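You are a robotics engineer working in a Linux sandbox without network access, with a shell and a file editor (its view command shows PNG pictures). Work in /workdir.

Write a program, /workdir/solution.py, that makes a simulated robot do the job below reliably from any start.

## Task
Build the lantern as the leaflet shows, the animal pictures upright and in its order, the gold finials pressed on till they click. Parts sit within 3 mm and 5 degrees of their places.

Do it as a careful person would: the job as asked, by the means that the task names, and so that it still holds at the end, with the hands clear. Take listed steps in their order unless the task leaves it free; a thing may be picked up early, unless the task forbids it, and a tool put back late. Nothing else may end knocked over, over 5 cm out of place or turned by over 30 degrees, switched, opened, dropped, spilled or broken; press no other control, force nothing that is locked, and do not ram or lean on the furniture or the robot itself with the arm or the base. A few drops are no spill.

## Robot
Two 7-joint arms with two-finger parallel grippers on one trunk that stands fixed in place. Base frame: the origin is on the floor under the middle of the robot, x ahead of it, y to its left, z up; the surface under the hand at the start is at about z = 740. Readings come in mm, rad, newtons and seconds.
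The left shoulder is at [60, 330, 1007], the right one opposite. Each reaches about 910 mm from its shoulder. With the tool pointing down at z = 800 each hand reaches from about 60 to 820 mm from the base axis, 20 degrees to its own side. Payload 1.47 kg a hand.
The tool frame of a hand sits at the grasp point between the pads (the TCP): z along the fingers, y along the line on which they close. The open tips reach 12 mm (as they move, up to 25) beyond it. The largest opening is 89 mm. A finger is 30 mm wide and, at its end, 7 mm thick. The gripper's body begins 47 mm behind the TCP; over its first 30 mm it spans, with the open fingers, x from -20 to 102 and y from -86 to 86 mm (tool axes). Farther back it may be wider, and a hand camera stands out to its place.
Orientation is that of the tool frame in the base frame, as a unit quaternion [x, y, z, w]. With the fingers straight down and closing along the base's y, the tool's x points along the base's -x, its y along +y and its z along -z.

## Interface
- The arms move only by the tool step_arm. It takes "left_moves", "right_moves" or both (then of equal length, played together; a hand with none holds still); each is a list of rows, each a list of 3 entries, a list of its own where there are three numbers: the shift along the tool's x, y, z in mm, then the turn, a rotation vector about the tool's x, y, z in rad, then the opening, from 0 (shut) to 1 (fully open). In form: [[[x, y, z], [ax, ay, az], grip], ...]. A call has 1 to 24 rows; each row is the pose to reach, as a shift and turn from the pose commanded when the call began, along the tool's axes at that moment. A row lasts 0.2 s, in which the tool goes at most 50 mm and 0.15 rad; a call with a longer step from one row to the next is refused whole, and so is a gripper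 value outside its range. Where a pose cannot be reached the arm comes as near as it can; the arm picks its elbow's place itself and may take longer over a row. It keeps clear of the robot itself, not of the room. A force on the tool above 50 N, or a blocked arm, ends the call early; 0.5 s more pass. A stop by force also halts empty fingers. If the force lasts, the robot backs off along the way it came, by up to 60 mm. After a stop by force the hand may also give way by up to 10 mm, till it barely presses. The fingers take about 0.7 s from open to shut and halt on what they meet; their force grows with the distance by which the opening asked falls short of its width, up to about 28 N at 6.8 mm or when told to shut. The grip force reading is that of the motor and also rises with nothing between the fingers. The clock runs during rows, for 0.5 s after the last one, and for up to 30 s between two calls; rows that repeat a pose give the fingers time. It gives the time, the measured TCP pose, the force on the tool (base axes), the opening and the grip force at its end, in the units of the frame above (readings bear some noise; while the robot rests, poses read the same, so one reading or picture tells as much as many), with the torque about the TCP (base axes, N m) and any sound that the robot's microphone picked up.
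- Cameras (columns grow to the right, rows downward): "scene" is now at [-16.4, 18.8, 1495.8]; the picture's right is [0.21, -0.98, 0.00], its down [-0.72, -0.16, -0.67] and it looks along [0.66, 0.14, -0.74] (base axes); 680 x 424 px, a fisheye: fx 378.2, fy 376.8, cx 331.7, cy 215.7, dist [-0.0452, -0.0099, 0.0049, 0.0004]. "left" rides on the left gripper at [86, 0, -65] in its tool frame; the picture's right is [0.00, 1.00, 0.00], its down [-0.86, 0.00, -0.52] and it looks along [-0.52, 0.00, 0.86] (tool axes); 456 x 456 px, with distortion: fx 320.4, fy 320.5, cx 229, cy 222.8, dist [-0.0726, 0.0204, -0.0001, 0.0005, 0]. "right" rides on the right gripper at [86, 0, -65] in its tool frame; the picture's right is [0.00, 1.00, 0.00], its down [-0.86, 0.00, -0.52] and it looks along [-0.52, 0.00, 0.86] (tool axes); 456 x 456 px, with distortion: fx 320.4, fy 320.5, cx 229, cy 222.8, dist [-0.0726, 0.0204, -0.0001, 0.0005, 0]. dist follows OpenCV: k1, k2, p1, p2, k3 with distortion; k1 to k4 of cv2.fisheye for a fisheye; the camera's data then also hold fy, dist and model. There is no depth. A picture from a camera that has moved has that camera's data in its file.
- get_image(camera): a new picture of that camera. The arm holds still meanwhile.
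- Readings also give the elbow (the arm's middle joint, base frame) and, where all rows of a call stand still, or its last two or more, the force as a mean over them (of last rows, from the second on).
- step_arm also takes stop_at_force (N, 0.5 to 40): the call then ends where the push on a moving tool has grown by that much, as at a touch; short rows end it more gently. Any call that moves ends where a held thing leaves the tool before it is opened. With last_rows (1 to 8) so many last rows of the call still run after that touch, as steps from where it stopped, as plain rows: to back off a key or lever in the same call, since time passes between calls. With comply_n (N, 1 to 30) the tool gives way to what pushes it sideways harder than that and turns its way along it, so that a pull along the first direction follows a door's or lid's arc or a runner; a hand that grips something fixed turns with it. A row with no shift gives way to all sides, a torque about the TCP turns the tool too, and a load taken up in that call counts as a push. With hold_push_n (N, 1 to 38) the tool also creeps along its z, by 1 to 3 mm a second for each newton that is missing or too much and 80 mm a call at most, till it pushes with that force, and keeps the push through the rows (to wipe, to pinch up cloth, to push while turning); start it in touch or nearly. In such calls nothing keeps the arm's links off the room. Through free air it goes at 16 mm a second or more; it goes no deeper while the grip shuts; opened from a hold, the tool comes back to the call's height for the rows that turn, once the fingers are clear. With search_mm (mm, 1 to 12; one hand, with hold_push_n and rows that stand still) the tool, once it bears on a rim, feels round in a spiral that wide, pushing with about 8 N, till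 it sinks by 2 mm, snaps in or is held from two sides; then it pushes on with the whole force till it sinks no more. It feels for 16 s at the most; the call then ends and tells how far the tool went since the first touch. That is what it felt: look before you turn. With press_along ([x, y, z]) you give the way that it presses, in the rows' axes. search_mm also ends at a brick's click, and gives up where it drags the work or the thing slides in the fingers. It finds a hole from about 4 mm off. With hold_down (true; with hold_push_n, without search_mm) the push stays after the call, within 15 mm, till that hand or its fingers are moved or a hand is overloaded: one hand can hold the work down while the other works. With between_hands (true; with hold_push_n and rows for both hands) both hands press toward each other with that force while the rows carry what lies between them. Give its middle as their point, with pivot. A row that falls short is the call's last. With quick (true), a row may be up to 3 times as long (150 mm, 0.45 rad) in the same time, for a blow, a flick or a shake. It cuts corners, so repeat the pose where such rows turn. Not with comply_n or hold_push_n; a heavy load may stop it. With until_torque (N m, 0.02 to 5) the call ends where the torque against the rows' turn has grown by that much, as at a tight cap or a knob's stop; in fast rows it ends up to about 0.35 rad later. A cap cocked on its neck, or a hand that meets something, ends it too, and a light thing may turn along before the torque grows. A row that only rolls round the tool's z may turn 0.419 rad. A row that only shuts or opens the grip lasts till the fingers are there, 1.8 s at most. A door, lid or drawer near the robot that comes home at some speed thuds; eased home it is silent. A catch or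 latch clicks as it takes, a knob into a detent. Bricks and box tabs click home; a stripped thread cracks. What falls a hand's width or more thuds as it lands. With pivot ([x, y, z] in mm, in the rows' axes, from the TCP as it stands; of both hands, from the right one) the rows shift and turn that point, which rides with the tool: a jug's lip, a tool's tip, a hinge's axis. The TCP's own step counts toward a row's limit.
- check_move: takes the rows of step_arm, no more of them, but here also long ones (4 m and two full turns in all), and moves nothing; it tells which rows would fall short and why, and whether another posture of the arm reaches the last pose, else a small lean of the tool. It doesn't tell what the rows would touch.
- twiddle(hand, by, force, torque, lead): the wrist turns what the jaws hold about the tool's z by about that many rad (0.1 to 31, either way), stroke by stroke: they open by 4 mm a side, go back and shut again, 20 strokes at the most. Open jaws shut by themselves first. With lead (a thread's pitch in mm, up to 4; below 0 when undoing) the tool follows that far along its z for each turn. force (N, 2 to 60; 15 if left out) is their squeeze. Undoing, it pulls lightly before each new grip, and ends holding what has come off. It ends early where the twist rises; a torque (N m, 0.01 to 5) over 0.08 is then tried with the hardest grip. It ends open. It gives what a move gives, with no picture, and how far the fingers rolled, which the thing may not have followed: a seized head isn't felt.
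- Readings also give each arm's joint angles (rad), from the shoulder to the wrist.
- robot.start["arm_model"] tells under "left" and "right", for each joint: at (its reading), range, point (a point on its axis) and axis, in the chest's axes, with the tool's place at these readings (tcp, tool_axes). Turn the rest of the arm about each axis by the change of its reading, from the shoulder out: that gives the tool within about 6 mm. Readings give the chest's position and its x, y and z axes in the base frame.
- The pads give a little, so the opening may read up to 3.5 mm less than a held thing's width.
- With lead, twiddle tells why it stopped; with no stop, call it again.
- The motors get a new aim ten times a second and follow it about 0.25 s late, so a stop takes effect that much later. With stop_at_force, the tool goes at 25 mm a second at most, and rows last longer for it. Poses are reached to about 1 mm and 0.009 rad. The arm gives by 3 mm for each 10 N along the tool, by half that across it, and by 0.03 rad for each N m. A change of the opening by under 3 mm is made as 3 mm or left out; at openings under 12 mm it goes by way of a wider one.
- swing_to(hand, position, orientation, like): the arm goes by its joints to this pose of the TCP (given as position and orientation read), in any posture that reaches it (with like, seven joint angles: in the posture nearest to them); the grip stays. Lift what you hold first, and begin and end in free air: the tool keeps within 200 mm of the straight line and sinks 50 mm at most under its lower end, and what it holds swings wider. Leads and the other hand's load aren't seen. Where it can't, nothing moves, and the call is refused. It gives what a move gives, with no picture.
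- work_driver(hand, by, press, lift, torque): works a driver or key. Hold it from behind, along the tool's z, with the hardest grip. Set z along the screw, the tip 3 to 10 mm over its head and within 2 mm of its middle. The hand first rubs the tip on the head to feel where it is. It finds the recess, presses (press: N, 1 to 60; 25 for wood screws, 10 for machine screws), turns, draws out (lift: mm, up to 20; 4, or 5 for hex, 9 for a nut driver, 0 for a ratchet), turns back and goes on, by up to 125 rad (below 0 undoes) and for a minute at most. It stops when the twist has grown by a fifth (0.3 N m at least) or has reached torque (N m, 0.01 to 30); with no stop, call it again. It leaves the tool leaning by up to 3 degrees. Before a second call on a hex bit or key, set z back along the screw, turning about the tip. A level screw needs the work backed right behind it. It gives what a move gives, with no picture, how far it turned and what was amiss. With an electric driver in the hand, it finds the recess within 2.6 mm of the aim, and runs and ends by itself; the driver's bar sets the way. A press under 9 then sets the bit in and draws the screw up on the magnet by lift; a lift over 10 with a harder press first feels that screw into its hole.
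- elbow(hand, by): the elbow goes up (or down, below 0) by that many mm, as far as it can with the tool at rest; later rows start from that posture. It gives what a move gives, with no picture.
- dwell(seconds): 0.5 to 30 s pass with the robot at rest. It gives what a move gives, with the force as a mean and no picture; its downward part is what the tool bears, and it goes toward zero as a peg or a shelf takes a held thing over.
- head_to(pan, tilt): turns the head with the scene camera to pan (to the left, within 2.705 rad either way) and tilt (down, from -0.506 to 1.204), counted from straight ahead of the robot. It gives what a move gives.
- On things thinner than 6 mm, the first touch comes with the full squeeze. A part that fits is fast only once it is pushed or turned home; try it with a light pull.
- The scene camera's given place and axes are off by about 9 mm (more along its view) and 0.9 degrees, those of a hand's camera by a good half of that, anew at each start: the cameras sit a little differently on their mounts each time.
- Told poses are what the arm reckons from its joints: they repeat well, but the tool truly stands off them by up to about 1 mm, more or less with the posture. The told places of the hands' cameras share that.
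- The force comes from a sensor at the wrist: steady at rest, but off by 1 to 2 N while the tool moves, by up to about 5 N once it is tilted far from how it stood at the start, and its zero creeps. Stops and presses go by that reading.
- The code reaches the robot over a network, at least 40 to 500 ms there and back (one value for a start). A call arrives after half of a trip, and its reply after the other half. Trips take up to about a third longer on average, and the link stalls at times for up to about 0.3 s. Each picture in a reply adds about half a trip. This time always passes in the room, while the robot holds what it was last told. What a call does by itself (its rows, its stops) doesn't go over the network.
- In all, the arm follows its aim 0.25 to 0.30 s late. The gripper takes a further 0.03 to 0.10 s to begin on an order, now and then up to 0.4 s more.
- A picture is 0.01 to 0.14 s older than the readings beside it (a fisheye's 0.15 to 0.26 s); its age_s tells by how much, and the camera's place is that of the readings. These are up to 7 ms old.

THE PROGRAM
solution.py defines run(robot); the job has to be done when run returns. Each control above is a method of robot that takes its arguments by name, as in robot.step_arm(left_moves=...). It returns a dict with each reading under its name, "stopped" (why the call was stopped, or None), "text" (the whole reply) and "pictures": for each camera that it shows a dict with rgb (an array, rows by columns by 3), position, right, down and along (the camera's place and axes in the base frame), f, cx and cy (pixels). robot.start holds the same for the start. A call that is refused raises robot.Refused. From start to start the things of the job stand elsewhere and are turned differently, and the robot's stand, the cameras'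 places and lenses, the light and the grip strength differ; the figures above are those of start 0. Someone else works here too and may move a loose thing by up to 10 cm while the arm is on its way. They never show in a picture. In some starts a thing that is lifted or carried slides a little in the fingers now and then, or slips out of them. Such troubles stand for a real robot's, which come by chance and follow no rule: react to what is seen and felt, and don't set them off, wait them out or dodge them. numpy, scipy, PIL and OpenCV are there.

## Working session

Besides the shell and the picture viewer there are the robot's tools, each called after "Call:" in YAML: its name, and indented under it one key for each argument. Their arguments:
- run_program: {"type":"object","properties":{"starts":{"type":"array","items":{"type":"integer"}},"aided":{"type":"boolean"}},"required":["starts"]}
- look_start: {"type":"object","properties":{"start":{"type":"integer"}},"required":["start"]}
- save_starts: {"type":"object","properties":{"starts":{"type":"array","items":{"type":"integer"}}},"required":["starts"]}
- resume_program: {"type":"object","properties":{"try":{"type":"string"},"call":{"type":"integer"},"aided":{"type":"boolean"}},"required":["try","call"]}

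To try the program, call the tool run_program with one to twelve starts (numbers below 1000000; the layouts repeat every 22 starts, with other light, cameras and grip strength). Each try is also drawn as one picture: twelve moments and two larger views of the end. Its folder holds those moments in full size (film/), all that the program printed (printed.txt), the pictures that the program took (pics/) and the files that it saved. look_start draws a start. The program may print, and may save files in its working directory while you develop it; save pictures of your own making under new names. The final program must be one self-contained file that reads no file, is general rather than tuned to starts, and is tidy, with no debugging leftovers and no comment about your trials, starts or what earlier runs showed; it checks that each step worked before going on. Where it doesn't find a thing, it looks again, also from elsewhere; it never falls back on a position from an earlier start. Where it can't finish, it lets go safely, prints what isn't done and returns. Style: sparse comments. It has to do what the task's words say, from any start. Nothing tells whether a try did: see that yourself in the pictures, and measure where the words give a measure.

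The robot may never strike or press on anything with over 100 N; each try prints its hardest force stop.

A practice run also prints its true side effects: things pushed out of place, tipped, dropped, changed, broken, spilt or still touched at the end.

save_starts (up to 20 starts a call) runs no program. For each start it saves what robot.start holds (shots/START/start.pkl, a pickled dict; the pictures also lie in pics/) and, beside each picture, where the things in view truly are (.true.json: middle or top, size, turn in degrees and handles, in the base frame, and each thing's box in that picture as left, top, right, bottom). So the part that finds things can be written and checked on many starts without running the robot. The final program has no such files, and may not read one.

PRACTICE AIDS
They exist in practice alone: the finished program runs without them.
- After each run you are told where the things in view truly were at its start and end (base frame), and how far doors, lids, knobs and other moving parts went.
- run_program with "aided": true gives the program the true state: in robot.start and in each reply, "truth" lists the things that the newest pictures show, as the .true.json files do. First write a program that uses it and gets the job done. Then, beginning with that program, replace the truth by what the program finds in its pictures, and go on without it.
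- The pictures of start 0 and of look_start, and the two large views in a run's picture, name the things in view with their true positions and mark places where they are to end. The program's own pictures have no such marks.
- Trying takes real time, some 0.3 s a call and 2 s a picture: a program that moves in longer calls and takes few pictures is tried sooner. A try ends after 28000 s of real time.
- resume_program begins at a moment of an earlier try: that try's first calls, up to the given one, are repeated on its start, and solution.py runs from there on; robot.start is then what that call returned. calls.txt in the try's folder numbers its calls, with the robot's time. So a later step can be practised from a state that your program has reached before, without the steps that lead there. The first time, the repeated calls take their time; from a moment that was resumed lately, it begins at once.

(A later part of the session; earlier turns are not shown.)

```bash
cd /workdir/stage; cat a_geo.py b_vision.py c_models.py
```

```text
import re
from functools import lru_cache
from itertools import combinations, product

import cv2
import numpy as np
from scipy.spatial.transform import Rotation

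TABLE = 740.0
FULL_GAP = 89.0
EX, EY, EZ = np.eye(3)
DOWN = np.diag([-1.0, 1.0, -1.0])
rad = np.radians


class Trouble(Exception):
    """A step did not work and may be tried again."""


class Refusal(Trouble):
    """The robot refused a call."""


class Lost(Trouble):
    """A part is not where it should be."""

    def __init__(self, part):
        super().__init__('it went astray')
        self.part = part


# ---------------------------------------------------------------- geometry

def vec(*v):
    return np.array(v, float)


def norm(v):
    return float(np.sqrt(np.dot(v, v)))


def unit(v):
    return np.asarray(v, float) / norm(v)


def cross(a, b):
    return vec(a[1] * b[2] - a[2] * b[1], a[2] * b[0] - a[0] * b[2], a[0] * b[1] - a[1] * b[0])


def rot(v):
    return cv2.Rodrigues(np.asarray(v, float))[0]


def rotvec(R):
    return Rotation.from_matrix(R).as_rotvec()


def wrap(a, period=2 * np.pi):
    return (a + period / 2) % period - period / 2


def angle(a, b):
    return float(np.arctan2(norm(cross(a, b)), np.dot(a, b)))


def align(a, b):
    """Rotation vector of the shortest turn that takes direction a to b."""
    c = cross(a, b)
    return c / norm(c) * angle(a, b) if norm(c) > 1e-9 else np.zeros(3)


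def heading(v):
    return float(np.arctan2(v[1], v[0]))


def pose(p=(0, 0, 0), R=None):
    T = np.eye(4)
    T[:3, 3] = p
    if R is not None:
        T[:3, :3] = R
    return T


def shift(x=0.0, y=0.0, z=0.0):
    return pose((x, y, z))


def turn(v):
    return pose(R=rot(v))


def level(p, yaw):
    return pose(p, rot(yaw * EZ))


def inv(T):
    return pose(-T[:3, :3].T @ T[:3, 3], T[:3, :3].T)


def apply(T, points):
    return np.asarray(points, float) @ T[:3, :3].T + T[:3, 3]


def pos(T):
    return T[:3, 3].copy()


def yaw_of(T):
    return heading(T[:3, 0])


def tilt_of(T):
    return angle(T[:3, 2], EZ)


def raised(T, dz):
    return shift(z=dz) @ T


def from_above(p, yaw, pitch=0.0, roll=0.0):
    """Tool pose with the camera side toward yaw; pitch > 0 lifts the camera side."""
    return pose(p, rot((yaw + np.pi) * EZ) @ DOWN @ rot(pitch * EY) @ rot(roll * EX))


def apart(A, B):
    return norm(pos(A) - pos(B)), norm(rotvec(A[:3, :3].T @ B[:3, :3]))


def between(A, B, step):
    """Poses on the straight way from A to B, at most `step` mm apart."""
    distance, bend = apart(A, B)
    n = max(1, int(np.ceil(max(distance / step, bend / 0.12))))
    axis = rotvec(A[:3, :3].T @ B[:3, :3])
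    return [pose(pos(A) + (pos(B) - pos(A)) * s, A[:3, :3] @ rot(axis * s)) for s in np.arange(1, n + 1) / n]


def spun(T, period, count):
    return [turn(period * k / count * EZ) @ T for k in range(count)]


def block(x, y, z):
    """Lowest and highest corner of a box; a single number stands for that far either way."""
    return np.array([(-s, s) if np.isscalar(s) else sorted(s) for s in (x, y, z)], float).T


def corners(b):
    return np.array([(x, y, z) for x in b[:, 0] for y in b[:, 1] for z in b[:, 2]])


def skin(blocks, spacing):
    """Points spread over the faces of boxes."""
    points = []
    for low, high in blocks:
        step = max(spacing, (high - low).max() / 10)
        grid = np.stack(np.meshgrid(*[np.linspace(a, b, int(np.ceil((b - a) / step)) + 1)
                                      for a, b in zip(low, high)]), -1).reshape(-1, 3)
        points.append(grid[((grid == low) | (grid == high)).any(1)])
    return np.vstack(points)


class Boxes:
    """Boxes in the room, given as groups of (blocks, pose)."""

    def __init__(self, groups):
        items = [(b, T) for blocks, T in groups for b in blocks]
        self.axes = np.array([T[:3, :3] for _, T in items]).reshape(-1, 3, 3)
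        self.middle = np.array([apply(T, b.mean(0)) for b, T in items]).reshape(-1, 1, 3)
        self.half = np.array([(b[1] - b[0]) / 2 for b, _ in items]).reshape(-1, 1, 3)

    def distances(self, points, which=slice(None)):
        out = np.abs((points - self.middle[which]) @ self.axes[which]) - self.half[which]
        return np.sqrt((np.maximum(out, 0) ** 2).sum(-1)) + np.minimum(out.max(-1), 0)

    def gaps(self, points, radii=0.0, enough=40.0):
        """For each box its distance from the balls around the points, counted up to `enough`."""
        middle = (points.min(0) + points.max(0)) / 2
        near = self.distances(middle)[:, 0] < norm(points.max(0) - middle) + np.max(radii) + enough
        return np.r_[np.minimum((self.distances(points, near) - radii).min(1), enough), enough]

    def cut(self, origin, points, grow=1.0):
        """Which of the lines from origin to the points meet a box."""
        start = (origin - self.middle) @ self.axes
        step = (points - origin) @ self.axes + 1e-9
        a, b = (-self.half - grow - start) / step, (self.half + grow - start) / step
        enter, leave = np.minimum(a, b).max(-1), np.maximum(a, b).min(-1)
        return ((enter < leave) & (enter < 1) & (enter > 0)).any(0)


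# ---------------------------------------------------------------- pictures

class View:
    """A picture and the pose of its camera: a told pose and a correction to it."""

    def __init__(self, picture, told, camera, hands):
        self.rgb = np.asarray(picture['rgb'], np.float32)
        self.told, self.camera, self.hands = told, camera, hands
        self.focal = vec(picture['f'], picture.get('fy', picture['f']))
        self.centre = vec(picture['cx'], picture['cy'])
        self.dist = np.r_[picture.get('dist', []), np.zeros(5)][:5]
        self.fisheye = picture.get('model') == 'fisheye'
        self.size = self.rgb.shape[1::-1]
        self.channels = {}
        logs = np.log(cv2.GaussianBlur(self.rgb, (0, 0), 0.7) + 6).transpose(2, 0, 1)
        self.tones = np.stack([logs[0] - logs[1], logs[1] - logs[2], logs.mean(0)], -1)
        self.tones -= camera.wood_tone(self.tones[::3, ::3].reshape(-1, 3))
        light = self.tones[..., 2]
        self.tones[..., 1] += 0.12 * np.maximum(light, -0.8) + 0.3 * np.clip(light - 0.25, 0, 0.4)

    @property
    def T(self):
        return self.told @ self.camera.fix

    def pixels(self, P):
        """Pixels of points given in the camera's frame."""
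        xy = P[:, :2] / np.maximum(P[:, 2:], 1.0)
        r2 = (xy ** 2).sum(1, keepdims=True) + 1e-12
        k = self.dist
        if self.fisheye:
            t2 = np.arctan(np.sqrt(r2)) ** 2
            xy = xy * np.sqrt(t2 / r2) * (1 + t2 * (k[0] + t2 * (k[1] + t2 * (k[2] + t2 * k[3]))))
        else:
            r2 = np.minimum(r2, 1.5)
            xy = (xy * (1 + r2 * (k[0] + r2 * (k[1] + r2 * k[4])) + 2 * (k[2] * xy[:, 1:] + k[3] * xy[:, :1]))
                  + r2 * vec(k[3], k[2]))
        return xy * self.focal + self.centre

    def project(self, points):
        return self.pixels(apply(inv(self.T), np.reshape(points, (-1, 3))))

    def on_level(self, uv, z):
        """Where the pixels' rays meet the height z."""
        K = np.array([[self.focal[0], 0, self.centre[0]], [0, self.focal[1], self.centre[1]], [0, 0, 1]])
        uv = np.array(uv, float).reshape(-1, 1, 2)
        xy = cv2.fisheye.undistortPoints(uv, K, self.dist[:4]) if self.fisheye else cv2.undistortPoints(uv, K, self.dist)
        rays = np.c_[xy.reshape(-1, 2), np.ones(len(uv))] @ self.T[:3, :3].T
        return pos(self.T) + rays * (z - self.T[2, 3]) / np.minimum(rays[:, 2:], -1e-3)

    def inside(self, uv, margin=0):
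        return ((uv >= margin) & (uv <= np.array(self.size) - 1 - margin)).all(-1)

    def paint(self, solids):
        """Mask of convex solids, each given by its corners in the camera's frame."""
        canvas = np.zeros(self.size[::-1], np.uint8)
        for P in solids:
            P = P[P[:, 2] > 5]
            if len(P) > 3:
                outline = cv2.convexHull(np.clip(self.pixels(P) * 8, -3e4, 3e4).astype(np.int32))
                cv2.fillConvexPoly(canvas, outline, 1, shift=3)
        return canvas

    def clear(self, groups, z):
        """Mask of the pixels that see down to the height z past the hands and the groups of (blocks, pose)."""
        width, height = (n // 4 for n in self.size)
        uv = np.stack(np.meshgrid(np.arange(width), np.arange(height)), -1) * 4 + 1.5
        hidden = Boxes(self.hands + groups).cut(pos(self.T), self.on_level(uv, z), 3.0)
        return cv2.resize(np.float32(~hidden).reshape(height, width), self.size, interpolation=cv2.INTER_NEAREST)

    def channel(self, colour):
        """A picture that is near 1 on things of that colour and near 0 on the table."""
        if colour not in self.channels:
            self.channels[colour] = np.float32(COLOURS[colour](*self.tones.transpose(2, 0, 1)))
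        return self.channels[colour]


class Camera:
    """What has been learnt about a camera: how it sits on its mount and how it sees the table's wood."""

    def __init__(self):
        self.fix = np.eye(4)
        self.wood = vec(0.28, 0.46, 4.5)
        self.settled = False

    def wood_tone(self, tones):
        spread = vec(0.07, 0.12, 1.0) if self.settled else vec(0.17, 0.24, 0.9)
        wooden = (np.abs(tones - self.wood) < spread).all(1)
        if wooden.mean() < 0.06:
            return self.wood
        tone = np.median(tones[wooden], 0)
        if not self.settled:
            self.wood, self.settled = tone, True
        return tone


class Shape:
    """Convex solids whose outline is looked for, with the rims of holes in them and the creases round their tops."""

    def __init__(self, colour, solids, blocks, rims=(), creases=()):
        self.colour, self.blocks = colour, blocks
        groups = [np.asarray(g, float) for g in (*solids, *rims, *creases)]
        self.points = np.vstack(groups)
        ends = np.cumsum([0] + [len(g) for g in groups])
        index = [np.arange(a, b) for a, b in zip(ends, ends[1:])]
        self.solids, marks = index[:len(solids)], index[len(solids):]
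        self.rims, self.creases = marks[:len(rims)], marks[len(rims):]
        self.middle = (self.points.min(0) + self.points.max(0)) / 2


def lathe(profile, sides=32):
    t = (np.arange(sides) + 0.5) * 2 * np.pi / sides
    return np.vstack([np.c_[r * np.cos(t), r * np.sin(t), np.full(sides, z)] for r, z in profile])


def square(half, z):
    return np.array([(half, half, z), (-half, half, z), (-half, -half, z), (half, -half, z)], float)


def rounded(half, radius, levels):
    t = np.linspace(0, np.pi / 2, 6)
    arc = np.c_[np.cos(t), np.sin(t)] * radius + half - radius
    ring = np.vstack([arc, arc[::-1] * (-1, 1), -arc, arc[::-1] * (1, -1)])
    return np.vstack([np.c_[ring, np.full(len(ring), z)] for z in levels])


def along_loop(view, P, loop, spacing):
    """Evenly spaced points of a closed loop: their two corners, blend and outward pixel normal."""
    uv = view.pixels(P[loop])
    edge = np.roll(uv, -1, 0) - uv
    length = np.hypot(*edge.T) + 1e-9
    ends = np.cumsum(length)
    count = int(min(ends[-1] / spacing, 600))
    at = (np.arange(count) + 0.5) * ends[-1] / max(count, 1)
    k = np.searchsorted(ends, at)
    part = 1 - (ends[k] - at) / length[k]
    a, b = loop[k], np.roll(loop, -1)[k]
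    blend = part * P[a, 2] / (part * P[a, 2] + (1 - part) * P[b, 2])
    side = np.sign((uv[:, 0] * edge[:, 1] - uv[:, 1] * edge[:, 0]).sum())
    return a, b, blend, side * np.c_[edge[k, 1], -edge[k, 0]] / length[k, None]


def find_edges(image, uv, normal, reach):
    """Where along each normal the image falls most steeply, and by how much."""
    steps = np.arange(-reach - 1.5, reach + 1.6, 0.5)
    side = np.c_[-normal[:, 1], normal[:, 0]]
    profile = 0
    for k in (-1, 0, 1):
        at = ((uv + k * side)[:, None] + normal[:, None] * steps[None, :, None]).astype(np.float32)
        profile = profile + cv2.remap(image, at[..., 0], at[..., 1], cv2.INTER_CUBIC,
                                      borderMode=cv2.BORDER_REPLICATE) / 3
    fall, steps = profile[:, :-4] - profile[:, 4:], steps[2:-2]
    if fall.ndim == 3:
        fall = 2 * np.linalg.norm(fall, axis=2)
    peak = (fall[:, 1:-1] >= fall[:, :-2]) & (fall[:, 1:-1] >= fall[:, 2:])
    k = np.argmax(peak * fall[:, 1:-1] * np.exp(-0.5 * (steps[1:-1] / reach) ** 2), 1) + 1
    rows = np.arange(len(uv))
    a, b, c = fall[rows, k - 1], fall[rows, k], fall[rows, k + 1]
    return steps[k] + 0.25 * np.clip((a - c) / np.minimum(a - 2 * b + c, -1e-6), -1, 1), b * peak[rows, k - 1]


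class Sight:
    """A shape as one view should show it, among things (shape, pose) that may hide its edges.

    From close by the creases count too, and a long edge counts no more than a short one.
    """

    def __init__(self, view, shape, others=(), close=False):
        self.view, self.shape, self.close = view, shape, close
        self.screens = Boxes(view.hands + [(s.blocks, T) for s, T in others])
        self.alike = Boxes([(s.blocks, T) for s, T in others if s.colour == shape.colour])

    def loops(self, P):
        """Each loop of corners with its sort and the picture in which it shows."""
        view, shape = self.view, self.shape
        for sort, loops, image in (('outline', shape.solids, view.channel(shape.colour)),
                                   ('rim', shape.rims, view.channel('hole')),
                                   ('crease', shape.creases * self.close, view.rgb / 90)):
            for loop in loops:
                if P[loop, 2].min() > 5:
                    yield sort, loop, image

    def measure(self, M, reach):
        """Find the edges near where they lie when the shape's pose in the camera's frame is M."""
        view, shape = self.view, self.shape
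        P = apply(M, shape.points)
        found = [np.zeros((0, 8))]
        for sort, loop, image in self.loops(P):
            outer, rest = sort == 'outline', [P[s] for s in shape.solids if s is not loop]
            if outer:
                loop = loop[cv2.convexHull(np.float32(P[loop, :2] / P[loop, 2:]), returnPoints=False).ravel()]
            a, b, blend, normal = along_loop(view, P, loop, 2.0)
            points = P[a] + (P[b] - P[a]) * blend[:, None]
            uv = view.pixels(points)
            keep = np.flatnonzero(view.inside(uv, 5))
            if outer:
                for solids, outs in ((rest, (0, 2)), ([P[c] for c in shape.creases * self.close], (-1.5, -4))):
                    covered = view.paint(solids)
                    for out in outs:
                        u, v = np.rint(uv[keep] + out * normal[keep]).astype(int).T
                        keep = keep[covered[v, u] == 0]
            hidden = self.screens.cut(pos(view.T), apply(view.T, points[keep]))
            keep = keep[~(hidden | outer & self.alike.cut(pos(view.T), apply(view.T, 5 * points[keep])))]
            if len(keep):
                offset, strength = find_edges(image, uv[keep], normal[keep], reach)
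                place = (uv[keep] * normal[keep]).sum(1) + offset
< truncated lines 394-446 >
...30, 22, 15, 10, 7, 5, 3, 2, 2) if r <= reach + 1]:
            for sight, M in zip(sights, poses((x * sigma)[:n])):
                sight.measure(M, reach)
            weight, share = np.hstack([(s.weight, s.share) for s in sights])
            e = errors(x)
            J = np.column_stack([(errors(x + 0.01 * d) - e) / 0.01 for d in np.eye(len(x))])
            dx = np.zeros(len(x))
            for scale in (0.7 * reach, 0.4 * reach, 0.25 * reach, 0.25 * reach):
                w = weight * share / (1 + ((e + J @ dx) / scale) ** 2) ** 2
                H = J.T @ (J * w[:, None]) + np.eye(len(x))
                dx = -np.linalg.solve(H, J.T @ (w * e) + x)
            x += dx
        self.x, self.swell = (x * sigma)[:n], (x * sigma)[n]
        self.spread = (np.sqrt(np.diag(np.linalg.inv(H))) * sigma)[:n]
        good = (np.abs(e + J @ dx) < 1.2) & (weight > 0.1)
        self.count = int(good.sum())
        self.score = good @ share / max(share.sum(), 12)


def nudge(x):
    return pose(x[:3], rot(x[3:6]))


class Search:
    """Looks over a whole view, at a coarse scale, for a shape in one of its resting poses."""

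    def __init__(self, view, shape, rests, groups):
        self.view, self.shape, self.rests = view, shape, rests
        outline = apply(rests[0], shape.points)
        self.width, self.height = norm(np.ptp(outline, axis=0)), apply(rests[0], shape.middle)[2]
        pixels = self.width * view.focal[0] / max(1.2 * (view.T[2, 3] - self.height), 60)
        self.shrink = int(np.clip(np.ceil(pixels / 75), 1, 8))
        clear = view.clear(groups, outline[:, 2].max())
        self.image, self.clear = (cv2.resize(i, None, fx=1 / self.shrink, fy=1 / self.shrink, interpolation=cv2.INTER_AREA)
                                  for i in (np.minimum(view.channel(shape.colour), 1) * clear, clear))

    def correlate(self, T, span):
        """Slide T over its level, by up to span pixels, to where the shape stands out most.

        Gives by how much it stands out, the share of it that is in view and the pose.
        """
        P = apply(inv(self.view.T) @ T, self.shape.points)
        uv = (self.view.pixels(P) + 0.5) / self.shrink - 0.5
        ring = int(np.clip(np.ptp(uv, axis=0).min() / 6, 2, 4))
        low = np.floor(uv.min(0)).astype(int) - ring - 1
        size = np.ceil(uv.max(0)).astype(int) + ring + 2 - low
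        if size.max() > 300 or P[:, 2].min() < 20:
            return 0.0, 0.0, T
        inner = np.zeros(size[::-1], np.uint8)
        for solid in self.shape.solids:
            cv2.fillConvexPoly(inner, cv2.convexHull(np.rint((uv[solid] - low) * 8).astype(np.int32)), 1, shift=3)
        outer = cv2.dilate(inner, np.ones((2 * ring + 1,) * 2, np.uint8)) - inner
        inner -= cv2.erode(inner, np.ones((2 * ring + 3,) * 2, np.uint8))
        move = np.array([[1, 0, span - low[0]], [0, 1, span - low[1]]], float)
        windows = [cv2.warpAffine(i, move, tuple(int(n) for n in size + 2 * span)) for i in (self.image, self.clear)]
        (around, rim), (within, share) = ([cv2.matchTemplate(w, np.float32(mask) / max(int(mask.sum()), 1), cv2.TM_CCORR)
                                           for w in windows] for mask in (outer, inner))
        _, contrast, _, (u, v) = cv2.minMaxLoc(within / np.maximum(share, 0.6) - around / np.maximum(rim, 0.2))
        middle = apply(T, self.shape.middle)
        there = self.view.on_level(self.view.project(middle) + (vec(u, v) - span) * self.shrink, middle[2])[0]
        return contrast, float(share[v, u]), shift(*(there - middle)) @ T

    def candidates(self, allowed):
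        v, u = np.nonzero(cv2.blur(self.image, (2, 2)) > 0.35)
        if not len(u):
            return []
        seeds = self.view.on_level((np.c_[u, v] + 0.5) * self.shrink - 0.5, self.height)
        seeds = seeds[allowed(seeds)]
        _, cell, counts = np.unique(np.floor(seeds[:, :2] / (0.5 * self.width + 15)) @ (1, 1000), False, True, True)
        found = []
        for k in np.argsort(-counts)[:40]:
            seed = seeds[cell == k].mean(0)
            span = int(0.4 * self.width * self.view.focal[0] / self.shrink / norm(seed - pos(self.view.T))) + 3
            for reach in (span, span // 3 + 2):
                contrast, _, T = max((self.correlate(shift(*(seed - apply(rest, self.shape.middle))[:2]) @ rest, reach)
                                      for rest in self.rests), key=lambda c: c[0])
                seed = apply(T, self.shape.middle)
                if contrast < 0.1 or not allowed(seed[None])[0]:
                    break
            else:
                found.append((contrast, T))
        return found


# ---------------------------------------------------------------- the parts

def above(x):
    return np.maximum(x, 0)


def toward(rg, gb, hue, start=0.0, width=0.1):
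    """How far tones lie from `start` of the way to a hue, less what lies off to its side."""
    size = norm(hue)
    along, aside = (rg * hue[0] + gb * hue[1]) / size, np.abs(rg * hue[1] - gb * hue[0]) / size
    return ((along - 2.5 * above(aside - width)) / size - start) / (1 - start)


# Each takes red over green, green over blue and lightness, as logarithms less those of the table.
COLOURS = {
    'dark': lambda rg, gb, light: (1 - np.exp(light)) / 0.55,
    'hole': lambda rg, gb, light: -light,
    'stain': lambda rg, gb, light: above(toward(rg, gb, (-0.02, -0.33), 0.1, 0.2) - above(-gb - 0.5) / 0.2),
    'paper': lambda rg, gb, light: above(np.minimum(toward(rg, gb, (-0.18, -0.18), 0.25), 1) - above(-rg - 0.3) / 0.12
                                         - above(-light - 0.2) / 0.3),
    'sky': lambda rg, gb, light: above(toward(rg, gb, (-0.55, -0.53), 0.5)),
    'wax': lambda rg, gb, light: above(-rg / 0.15 - above(-rg - 0.25) / 0.07 - above(-gb - 0.3) / 0.15
                                       - above(-light - 0.45) / 0.3),
    'red': lambda rg, gb, light: above(rg - 0.4 * above(gb) - 0.08) / 0.55,
    'gold': lambda rg, gb, light: above(toward(rg, gb, (0.08, 0.7), 0.1, 0.15)),
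    'green': lambda rg, gb, light: above(toward(rg, gb, (-0.62, -0.1), 0.15, 0.2)),
    'rabbit': lambda rg, gb, light: above(toward(rg, gb, (-0.01, 0.38), 0.1, 0.06)),
    'cat': lambda rg, gb, light: above(toward(rg, gb, (0.28, 0.45), 0.1, 0.08)),
    'dog': lambda rg, gb, light: above(toward(rg, gb, (-0.38, -0.78), 0.45)),
    'bear': lambda rg, gb, light: above(toward(rg, gb, (0.14, -0.62), 0.4)),
}

PITCH = 52.0
DECK = 28.0
CORNERS = ((1, 1), (1, -1), (-1, 1), (-1, -1))
BASE = Shape('dark', [rounded(73.2, 7.3, (10, 27.2)), rounded(79.9, 10.4, (3.3, 10.1))],
             [block(73, 73, (0, DECK)), block(80, 80, (0, 11))],
             [square(6, 26.4) + (a * PITCH, b * PITCH, 0) for a, b in CORNERS])
CANDLE = Shape('wax', [lathe([(19, 0), (19, 50)])], [block(18, 18, (0, 50)), block(5, 5, (50, 75))],
               creases=[lathe([(19, 50)])])
POST = Shape('red', [corners(block(9, 9, (17, 136))), corners(block(5.6, 5.6, (0, 17))),
                     lathe([(4, 136), (4, 155), (2, 158)], 16)],
             [block(9, 9, (17, 136)), block(5.6, 5.6, (0, 17)), block(4, 4, (136, 158))],
             creases=[square(9, 136)])
SHEET = block(47, 1.5, (0, 96))
PANES = {name: Shape(name, [corners(SHEET)], [SHEET], creases=[square(1, 96) * (47, 1.5, 1)])
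         for name in ('rabbit', 'dog', 'cat', 'bear')}
BARS = [block(42, 6, (0, 22)), block(47, 1.5, (0, 22))]
END = np.array([(42, -6, 22), (42, -1.5, 22), (47, -1.5, 22), (47, 1.5, 22), (42, 1.5, 22), (42, 6, 22)])
RAIL = Shape('red', [corners(b) for b in BARS], BARS, creases=[np.vstack([END, END * (-1, -1, 1)])])
FRAME = Shape('stain', [rounded(66, 7, (0, 10))],
              [block(66, (s * 36, s * 66), (0, 10)) for s in (1, -1)] +
              [block((s * 36, s * 66), 36, (0, 10)) for s in (1, -1)],
              creases=[rounded(65.6, 7, [9.6]), square(36.4, 9.6)])
FINIAL = Shape('gold', [lathe([(9, 0), (9, 17.5), (7.5, 19.5), (5, 22.5), (1.5, 25)])], [block(9, 9, (0, 25))])
ROOF = Shape('green', [np.vstack([square(42, 9), square(42, 12), square(27, 19)]),
                       np.vstack([square(27, 19), square(17, 29)]), np.vstack([square(17, 29), square(11, 38)])],
             [block(35, 35, (0, 9)), block(42, 42, (9, 16)), block(30, 30, (16, 23)), block(20, 20, (23, 33)),
              block(13, 13, (33, 38)), block(10, 10, (38, 61))])

POST_SPACING = 50.0
PANE_SPACING = 120.0
POST_ROW = Shape('red', [POST.points[s] + (k * POST_SPACING, 0, 0) for k in (-1.5, -0.5, 0.5, 1.5) for s in POST.solids[::2]],
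                 [block(84, 9, (0, 158))])


def plain(colour, *blocks):
    return Shape(colour, [corners(b) for b in blocks], blocks)


LEAFLET = plain('paper', block((0, 3), 210, (0, 299)))
CARTON = Shape('red', [corners(block(149, 93, (0, 55)))], [block(156, 100, (0, 60)), block(178, 115, (0, 12))])
PAD = plain('sky', block(155, 106, (0, 10)))
RACK = plain(None, block(108, 25, (0, 26)))
STAND = plain(None, block(118, 25, (0, 20)))
REST = plain(None, block(45, 45, (0, 16)))


def pinch(low, pitch, x=0.0, y=0.0):
    """Tool pose over a standing part, with the fingertips down to the height `low` at (x, y)."""
    height = low + 13 * abs(np.sin(rad(pitch))) + 10 * np.cos(rad(pitch))
    return from_above((x, y, height), 0, rad(pitch)) @ shift(z=-15)


def pinches(low, pitches, cost=0.0, x=0.0, y=0.0):
    return [(cost + abs(p) / 12 + (p < 0), pinch(low, p, x, y)) for p in pitches]


def across(radius, at, pitches):
    """Grips from above on a round part that lies with its x axis up."""
    return [(cost, pose((-radius, 0, at), rot(np.pi / 2 * EY)) @ turn(a * EZ) @ grip)
            for cost, grip in pinches(2.5, pitches) for a in (0, np.pi)]


def slant(radius, at):
    """A grip that suits a round part both lying with its x axis up and standing."""
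    return from_above((1.5 - radius, 0, at), 0, rad(-30)) @ shift(15, 0, -25)


class Kind:
    """A sort of part. Its places are poses on the base; it meets its neighbours `entry` mm above them.

    It goes in with `push` N; if it misses, it catches `ledge` mm above its place or higher.
    `askew` holds the turns, about its own axes at the height `pivot`, that the closing jaws may give it.
    """

    def __init__(self, shape, places, sides, rests, grips, width, opening, entry, ledge, push, askew=(), pivot=0):
        self.shape, self.places, self.rests = shape, places, rests
        self.turns = spun(np.eye(4), 2 * np.pi, sides)
        self.grips = sorted(grips, key=lambda g: g[0])
        self.width, self.opening, self.entry, self.ledge, self.push = width, opening, entry, ledge, push
        self.may_slide = max(b[1, 2] for b in shape.blocks) / 4
        self.topples = shape is POST or shape in PANES.values()
        self.release = min(opening, width + 11)
        self.askew = [(0.0, np.eye(4))] + [(2 + norm(a) / 6, shift(z=pivot) @ turn(rad(a)) @ shift(z=-pivot))
                                           for a in sorted(askew, key=norm)]


def standing(z, period, count):
    return spun(shift(z=TABLE + z), period, count)


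def lying(radius):
    return spun(shift(z=TABLE + radius) @ turn(-np.pi / 2 * EY), 2 * np.pi, 12)


def on_corners(z):
    return [shift(a * PITCH, b * PITCH, z) for a, b in CORNERS]


def on_sides(z):
    """Front, right, back and left."""
    return spun(level((-PITCH, 0, z), np.pi / 2), 2 * np.pi, 4)


END_GRIP = pinch(62, -45, 33)
PANE_GRIPS = (pinches(60, (0, 15, -15)) + pinches(66, (15, 25), 1, 12) + pinches(68, (-15,), 1.5, -15) +
              pinches(62, (0, -10), 1.5, 10) + pinches(72, (-15,), 2, 20) + [(4.75, END_GRIP)] +
              pinches(70, (-30,), 2.5, 32) + pinches(74, (-30,), 5, 42) + pinches(76, (-10,), 5, 14))
KINDS = {
    'candle': Kind(CANDLE, [shift(z=10)], 12, standing(0, 1, 1), pinches(24, (0, 15, -15, 30)), 38, 62, 18, 13, 12),
    'post': Kind(POST, on_corners(11), 4, standing(9, np.pi / 2, 3),
                 pinches(97, (0, 15, -15, 25)) + pinches(110, (15, -15, 25, -25), 1.5), 18, 32, 17, 14, 3.5),
    **{name: Kind(PANES[name], [place], 2, standing(6, np.pi, 12), PANE_GRIPS, 3, 28, 141, 118, 5,
                  [(2.3, 0, 0), (-2.3, 0, 0)])
       for name, place in zip(('rabbit', 'dog', 'cat', 'bear'), on_sides(DECK))},
    'rail': Kind(RAIL, on_sides(124), 2, standing(0, np.pi, 12), pinches(3.5, (0, 15, -15, 25, -25, 35)), 12, 30, 45, 21, 5,
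                 [(a, 0, 0) for a in (12, -12, 22, -22)], 11),
    'frame': Kind(FRAME, [shift(z=147)], 4, standing(16, np.pi / 2, 6),
                  pinches(1, (0,), y=51) + pinches(1, (0,), y=-51), 30, 52, 22, 21, 8),
    'finial': Kind(FINIAL, on_corners(157), 8, lying(9),
                   across(9, 10, (0, 15, -15, 30)) + [(0.0, slant(9, 11)), (1.5, slant(9, 13.5))], 17.5, 34, 12, 10, 8,
                   [(a, 0, b) for a in (0, 25, -25) for b in (0, 10, -10) if a or b], 12.5),
    'roof': Kind(ROOF, [shift(z=148)], 4, standing(0, np.pi / 2, 6),
                 [(cost + a / 45, turn(rad(a) * EZ) @ g) for cost, g in pinches(40, (0, 15, -15, 25)) for a in (0, 45)],
                 20, 44, 9, 8, 6),
}

MOUNT = pose((86, 0, -65), rot(rad(-31.15) * EY) @ rot(rad(90) * EZ))


def reach_of_tips(gap):
    return 25 - 0.003 * max(gap - 24, 0) ** 2


def finger_blocks(gap):
    tip, half = reach_of_tips(gap), gap / 2
    outer = 50 - 0.11 * gap
    links = ((15, 0, 7, 0, 12), (15, 0, 12, 12, 40), (13, 3, 23, 38, 54), (11, 6, 36, 47, 66), (11, 6, outer, 57, 82))
    return [block(x, (s * (half + a), s * (half + b)), (tip - c, tip - d)) for s in (1, -1) for x, a, b, c, d in links]


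def finger_plate(half, end, radius, faces):
    t = np.linspace(0, np.pi / 2, 5)
    arc = np.c_[half - radius + radius * np.cos(t), end - radius + radius * np.sin(t)]
    ring = np.vstack([arc, arc * (-1, 1), [(half, end - 30), (-half, end - 30)]])
    return np.vstack([np.c_[ring[:, 0], np.full(len(ring), y), ring[:, 1]] for y in faces])


PLATES = [finger_plate(14.5, 10.85, 3.3, (44.7, 46.6)), finger_plate(15.6, 12.0, 3.9, (46.6, 51.6))]
OPEN_TIPS = Shape('dark', PLATES + [p * (1, -1, 1) for p in PLATES], [])
KNUCKLES = [block(30, 90, (-40, -12)), block(30, (53.5, 90), (-40, 0)), block(30, (-53.5, -90), (-40, 0))]
BODY = [block(27, 52, (-90, -46)), block(38, 52, (-190, -90)), block((-60, -32), 16, (-120, -82)),
        block((68, 104), 15, (-100, -60)), block((30, 80), 9, (-135, -88))]


def hand_blocks(gap):
    return finger_blocks(gap) + BODY


@lru_cache(None)
def hand_points(gap, spacing):
    """Points on the hand, and how much room each wants."""
    t = np.linspace(0, np.pi / 2, 4)
    arc = np.r_[np.c_[11.6 + 4 * np.cos(t), 4 * np.sin(t) - 4], [(0, 0), (6, 0), (15.6, -8)]]
    tips = np.array([(a * x, b * (gap / 2 + y), reach_of_tips(gap) + z)
                     for x, z in arc for y in (0, 3.5, 7) for a, b in CORNERS])
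    rest = skin([b for b in finger_blocks(gap) if b[1, 2] < reach_of_tips(gap)] + BODY, spacing)
    return np.vstack([tips, rest]), np.r_[np.zeros(len(tips)), np.full(len(rest), 2.0)]
```

```bash
cd /workdir/stage; sed -n 205,265p b_vision.py; cat d_arms.py e_world.py
```

```text
            if len(keep):
                offset, strength = find_edges(image, uv[keep], normal[keep], reach)
                place = (uv[keep] * normal[keep]).sum(1) + offset
                found.append(np.c_[a[keep], b[keep], blend[keep], normal[keep], place, strength,
                                   np.full(len(keep), outer)])
        found = np.vstack(found)
        first, second = found[:, :2].T.astype(int)
        a, b = shape.points[first], shape.points[second]
        self.points, self.normal, self.place = a + (b - a) * found[:, 2:3], found[:, 3:5], found[:, 5]
        self.outer = found[:, 7]
        self.share = np.minimum(1, 8 / np.bincount(first)[first]) if self.close else np.ones(len(found))
        self.weight = np.clip((found[:, 6] - 0.06) / 0.14, 0, 1) * (0.5 + 0.5 * self.outer)

    def errors(self, M):
        return (self.view.pixels(apply(M, self.points)) * self.normal).sum(1) - self.place

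    def evidence(self, T, shifts, upright=1.0):
        """For each shift of the pose T, how plainly the edges then show; those upright in the picture may count less."""
        M = inv(self.view.T) @ T
        self.measure(M, 2)
        weight = self.share * (self.normal ** 2 @ (upright, 1))
        if not len(weight):
            return np.zeros(len(shifts))
        P = apply(M, self.points) + (shifts @ self.view.T[:3, :3])[:, None]
        uv = self.view.pixels(P.reshape(-1, 3)).reshape(len(shifts), -1, 2)

        def fall(image):
            a, b = (cv2.remap(image, np.float32(uv + k * self.normal), None, cv2.INTER_LINEAR) for k in (-1, 1))
            return a - b

        step = np.linalg.norm(fall(self.view.tones), axis=2)
        colour = fall(self.view.channel(self.shape.colour))
        colour = np.where(self.outer, above(colour), np.abs(colour))
        step, colour = step / (step + 0.15), colour / (colour + 0.3)
        shown = np.where(self.outer, colour * (0.5 + step), step + colour)
        return (shown * self.view.inside(uv, 2)) @ weight


class Fit:
    """Adjusts x, zero beforehand give or take sigma, till the sights lie on the pictures' edges.

    poses(x) gives for each sight its shape's pose in the camera's frame. Blur may swell its outline a little.
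    """

    def __init__(self, sights, poses, sigma, reach, start=()):
        n, shapes = len(sigma), list(dict.fromkeys(s.shape for s in sights))
        sigma = np.r_[sigma, np.full(len(shapes), 0.3)]
        x = np.zeros(len(sigma))
        x[:len(start)] = start / sigma[:len(start)]

        def errors(y):
            y = y * sigma
            return np.concatenate([s.errors(M) + y[n + shapes.index(s.shape)] * s.outer
                                   for s, M in zip(sights, poses(y[:n]))])

        for reach in [r for r in (30, 22, 15, 10, 7, 5, 3, 2, 2) if r <= reach + 1]:
            for sight, M in zip(sights, poses((x * sigma)[:n])):
                sight.measure(M, reach)
            weight, share = np.hstack([(s.weight, s.share) for s in sights])
            e = errors(x)
            J = np.column_stack([(errors(x + 0.01 * d) - e) / 0.01 for d in np.eye(len(x))])


# ---------------------------------------------------------------- arms

class Chain:
    """Forward and inverse kinematics of one arm."""

    def __init__(self, model, chest):
        self.at = np.array(model['at'])
        self.low, self.high = np.array(model['range']).T
        self.points = np.array(model['point']) + chest
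        self.axes = np.array([unit(a) for a in model['axis']])
        self.tool = pose(np.array(model['tcp']) + chest, rot(rotvec(np.array(model['tool_axes']).T)))
        self.shoulder = self.points[0]
        self.hand = np.sign(self.axes[0][2])

    def forward(self, q):
        R, t = np.eye(3), np.zeros(3)
        points, axes = np.empty((7, 3)), np.empty((7, 3))
        for i in range(7):
            points[i], axes[i] = R @ self.points[i] + t, R @ self.axes[i]
            R = R @ rot(self.axes[i] * (q[i] - self.at[i]))
            t = points[i] - R @ self.points[i]
        return pose(t, R) @ self.tool, points, axes

    def solve(self, T, q, steps=25):
        """Joint angles for T with the elbow up, the last joint unbounded; None if out of reach."""
        q = np.array(q, float)
        for i in range(steps):
            now, points, axes = self.forward(q)
            e = np.r_[(pos(T) - pos(now)) / 300, cv2.Rodrigues(T[:3, :3] @ now[:3, :3].T)[0].ravel()]
            if norm(e) < 1e-3 and i > 1:
                return q
            J = np.vstack([np.cross(axes, pos(now) - points).T / 300, axes.T])
            back = J.T @ np.linalg.inv(J @ J.T + 1e-4 * np.eye(6))
            relax = np.zeros(7)
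            relax[2] = -0.5 * q[2] * (i < 8)
            dq = back @ (e - J @ relax) + relax
            q += dq * min(1.0, 0.6 / (np.abs(dq).max() + 1e-9))
            q[:6] = np.clip(q[:6], self.low[:6] + 0.03, self.high[:6] - 0.03)
            q[3] = max(q[3], 0.54)
        return None

    def posture(self, T):
        """The usual posture for T, or None."""
        out = pos(T) - 250 * T[:3, 2] - self.shoulder
        if norm(out) > 730:
            return None
        q = vec(self.hand * heading(out), 0.3, 0, 1.6, 0, 1.25, 0)
        now = self.forward(q)[0]
        q[6] = -self.hand * wrap(heading(rot(-align(-EZ, T[:3, 2])) @ T[:3, 0]) - yaw_of(now))
        q = self.solve(T, q)
        if q is None or abs(wrap(q[6])) > self.high[6] - 0.12:
            return None
        return np.r_[q[:6], wrap(q[6])]


class Arm:
    """One arm, and the part that it holds: `grip` is the tool's pose in the part's frame."""

    def __init__(self, bot, name):
        start = bot.robot.start
        self.bot, self.name = bot, name
        self.chain = Chain(start['arm_model'][name], np.array(start['chest position']))
        self.part, self.grip, self.width = None, None, 0.0
        self.read(start)
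        self.aim = self.at
        self.opening = min(FULL_GAP, self.gap)

    def read(self, reply):
        self.at = pose(reply[self.name + '_position'],
                       Rotation.from_quat(reply[self.name + '_orientation']).as_matrix())
        self.q = np.array(reply[self.name + '_joint angles'])
        self.gap = reply[self.name + '_finger_gap']
        self.force, self.moment = np.array(reply[self.name + '_force']), np.array(reply[self.name + '_moment'])
        if self.part:
            self.part.T = self.at @ inv(self.grip)

    def check_hold(self):
        if self.part and self.gap < self.width / 2:
            part, self.part, self.aim = self.part, None, self.at
            raise Lost(part)

    def send(self, poses, **options):
        """One step_arm call through absolute poses; tells why it stopped, if it did."""
        steps = [inv(self.aim) @ T for T in poses]
        grip = float(np.clip(self.opening / FULL_GAP, 0, 1))
        rows = [[pos(S).tolist(), rotvec(S[:3, :3]).tolist(), grip] for S in steps]
        stopped = self.bot.call('step_arm', **{self.name + '_moves': rows}, **options)['stopped']
        self.aim = poses[-1] if options and not stopped else self.at
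        return stopped

    def follow(self, poses):
        for k in range(0, len(poses), 24):
            stopped = self.send(poses[k:k + 24])
            if stopped:
                raise Trouble('the %s arm was stopped: %s' % (self.name, stopped))

    def move(self, goal, step=40.0, within=2.0):
        for _ in range(3):
            self.follow(between(self.aim, goal, step))
            distance, bend = apart(self.at, goal)
            if distance < within and bend < 0.015:
                return
        if distance > 4 or bend > 0.04:
            raise Trouble('the %s arm fell %.0f mm short' % (self.name, distance))

    def feel(self, goal, force, step):
        """Go straight down on the goal till something pushes back; tells whether it did."""
        poses, before = between(raised(goal, self.aim[2, 3] - goal[2, 3]), goal, step), self.force
        for k in range(0, len(poses), 24):
            if self.send(poses[k:k + 24], stop_at_force=force) or self.force[2] - before[2] > force:
                return True
        return False

    def withdraw(self, way):
        """Shift the tool by a vector, slowly at first."""
        goal = shift(*way) @ self.at
        self.send([shift(*(way * k ** 2 / 64)) @ self.aim for k in range(1, 9)])
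        if apart(self.at, goal)[0] > 4:
            self.move(goal)

    def swing(self, T, q):
        """Go by the joints to the posture q, which gives T; if that is refused, go the same way in rows."""
        try:
            stopped = self.bot.call('swing_to', hand=self.name, position=pos(T).tolist(), like=q.tolist(),
                                    orientation=Rotation.from_matrix(T[:3, :3]).as_quat().tolist())['stopped']
        except Refusal:
            way = [self.aim] + [self.chain.forward(on)[0] for on in np.linspace(self.q, q, 6)[1:-1]] + [T]
            return self.follow([S for A, B in zip(way, way[1:]) for S in between(A, B, 40)])
        self.aim = self.at if stopped else T
        if stopped:
            raise Trouble('the %s arm was stopped: %s' % (self.name, stopped))

    def jaws(self, opening):
        if opening != self.opening:
            self.opening = opening
            self.send([self.aim])

    def let_go(self, opening):
        self.part = None
        self.jaws(opening)


class Bot:
    def __init__(self, robot):
        self.robot = robot
        self.arms = Arm(self, 'left'), Arm(self, 'right')
        self.clicks = 0

    def other(self, arm):
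        return self.arms[arm is self.arms[0]]

    def call(self, name, **arguments):
        try:
            reply = getattr(self.robot, name)(**arguments)
        except self.robot.Refused as refusal:
            raise Refusal('%s was refused: %s' % (name, refusal)) from None
        self.clicks += len(re.findall(r'heard:.*(?:snap|click)', reply['text']))
        if 'left_position' in reply:
            for arm in self.arms:
                arm.read(reply)
            for arm in self.arms:
                arm.check_hold()
        return reply


# ---------------------------------------------------------------- what stands where

class Thing:
    def __init__(self, shape, T):
        self.shape, self.T, self.home = shape, T, T
        self.failed = []

    @property
    def middle(self):
        return apply(self.T, self.shape.middle)


class World:
    def __init__(self):
        self.things = []
        self.low, self.high = vec(150, -700), vec(1150, 900)

    def add(self, shape, T):
        self.things.append(Thing(shape, T))
        return self.things[-1]

    def others(self, *without):
        return [(t.shape, t.T) for t in self.things if t not in without]

    def groups(self, *without):
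        return [(shape.blocks, T) for shape, T in self.others(*without)]

    def on_table(self, points, margin=0.0):
        return ((points[:, :2] > self.low + margin) & (points[:, :2] < self.high - margin)).all(1)

    def find_table(self, view):
        grid = np.stack(np.meshgrid(np.arange(100, 1300, 4.0), np.arange(-900, 1100, 4.0), [TABLE]), -1)[:, :, 0]
        uv = np.float32(view.project(grid).reshape(grid.shape[:2] + (2,)))
        tones = cv2.blur(cv2.remap(view.tones, uv, None, cv2.INTER_LINEAR, borderValue=(1, 1, 1)), (3, 3))
        wood = (np.abs(tones[..., 0] + tones[..., 1]) < 0.19) & (tones[..., 2] > -0.7)
        _, labels = cv2.connectedComponents(cv2.morphologyEx(np.uint8(wood), cv2.MORPH_OPEN, np.ones((7, 7))))
        top = labels == 1 + np.argmax(np.bincount(labels.ravel(), minlength=2)[1:])
        x, y = (np.ma.array(grid[..., k], mask=~top) for k in (0, 1))
        self.low = vec(np.percentile(x.min(1).compressed(), 35), np.percentile(y.min(0).compressed(), 30))
        self.high = vec(np.percentile(x.max(1).compressed(), 90), np.percentile(y.max(0).compressed(), 70))

    def fit(self, views, shape, starts, frame, sigma, reach, without=(), close=False):
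        """The best fit, and its pose, from starts that may be off by sigma along and about the axes of a frame."""
        views = [v for v in views if v.inside(v.project(apply(starts[0], shape.middle)), -60)[0]] or views
        sights = [Sight(v, shape, self.others(*without), close) for v in views]
        found = []
        for start in starts:
            def moved(x):
                return frame @ nudge(x) @ inv(frame) @ start

            fit = Fit(sights, lambda x: [inv(v.T) @ moved(x) for v in views], sigma, reach)
            found.append((fit, moved(fit.x)))
        return max(found, key=lambda f: f[0].score)

    def slide(self, views, shape, T, reach, without=()):
        """Fit a thing's place and turn on its level."""
        return self.fit(views, shape, [T], pose(apply(T, shape.middle)), (10, 10, 0, 0, 0, 0.2), reach, without)

    def find(self, views, shape, rests, count=1, near=None, leads=None):
        """(score, pose) for up to `count` things of that shape which aren't known yet, the clearest first."""
        groups = self.groups()
        taken = Boxes(groups)

        def allowed(points):
            return self.on_table(points) & (near is None or np.hypot(*(points - near[0]).T[:2]) < near[1])

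        def distinct(found):
            kept = []
            for score, T in sorted(found, key=lambda f: -f[0]):
                if all(norm(apply(T, shape.middle) - apply(other, shape.middle)) > 20 for _, other in kept):
                    kept.append((score, T))
            return kept

        searches = [Search(view, shape, rests, groups) for view in views]
        hints = []
        for search in searches[:leads]:
            for _, T in distinct(search.candidates(allowed))[:count + 5]:
                contrast, share = np.array([s.correlate(T, 3)[:2] for s in searches]).T
                hints.append((contrast @ share / (share.sum() + 0.1), T))
        rated = []
        for contrast, T in distinct(hints)[:count + 4]:
            fit, T = self.slide(views, shape, T, 6 * max(s.shrink for s in searches))
            if contrast > 0.1 and taken.gaps(apply(T, [shape.middle])).min() > 6:
                rated.append((contrast * fit.score, T))
        return [found for found in distinct(rated)[:count] if found[0] > 0.05]

    def survey(self, views):
        """Add what stands around the base, the large things first so that they explain their pictures."""
        def place(shape, rests, count=1, leads=None):
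            return [self.add(shape, T) for _, T in self.find(views, shape, rests, count, leads=leads)]

        place(LEAFLET, [level((0, 0, TABLE), rad(a)) @ turn(rad(31) * EY) for a in range(-15, 16, 5)], leads=1)
        for shape in (CARTON, PAD):
            place(shape, standing(0, np.pi, 12), leads=1)
        for _, T in self.find(views, POST_ROW, standing(9, np.pi, 24), leads=4):
            self.add(RACK, shift(z=TABLE - T[2, 3]) @ T)
            for k in (-1.5, -0.5, 0.5, 1.5):
                self.add(POST, T @ shift(k * POST_SPACING))
        panes = [pane for name in ('dog', 'bear', 'cat', 'rabbit') for pane in place(PANES[name], KINDS[name].rests)]
        for a, b in combinations(panes, 2):
            if abs(norm(a.middle - b.middle) - PANE_SPACING) < 15:
                self.add(STAND, level(np.r_[(a.middle + b.middle)[:2] / 2, TABLE], heading(a.middle - b.middle)))
        for frame in place(FRAME, KINDS['frame'].rests):
            self.add(REST, shift(z=TABLE - frame.T[2, 3]) @ frame.T)
        for name, count in (('roof', 1), ('candle', 1), ('rail', 4), ('finial', 4)):
            place(KINDS[name].shape, KINDS[name].rests, count)
```

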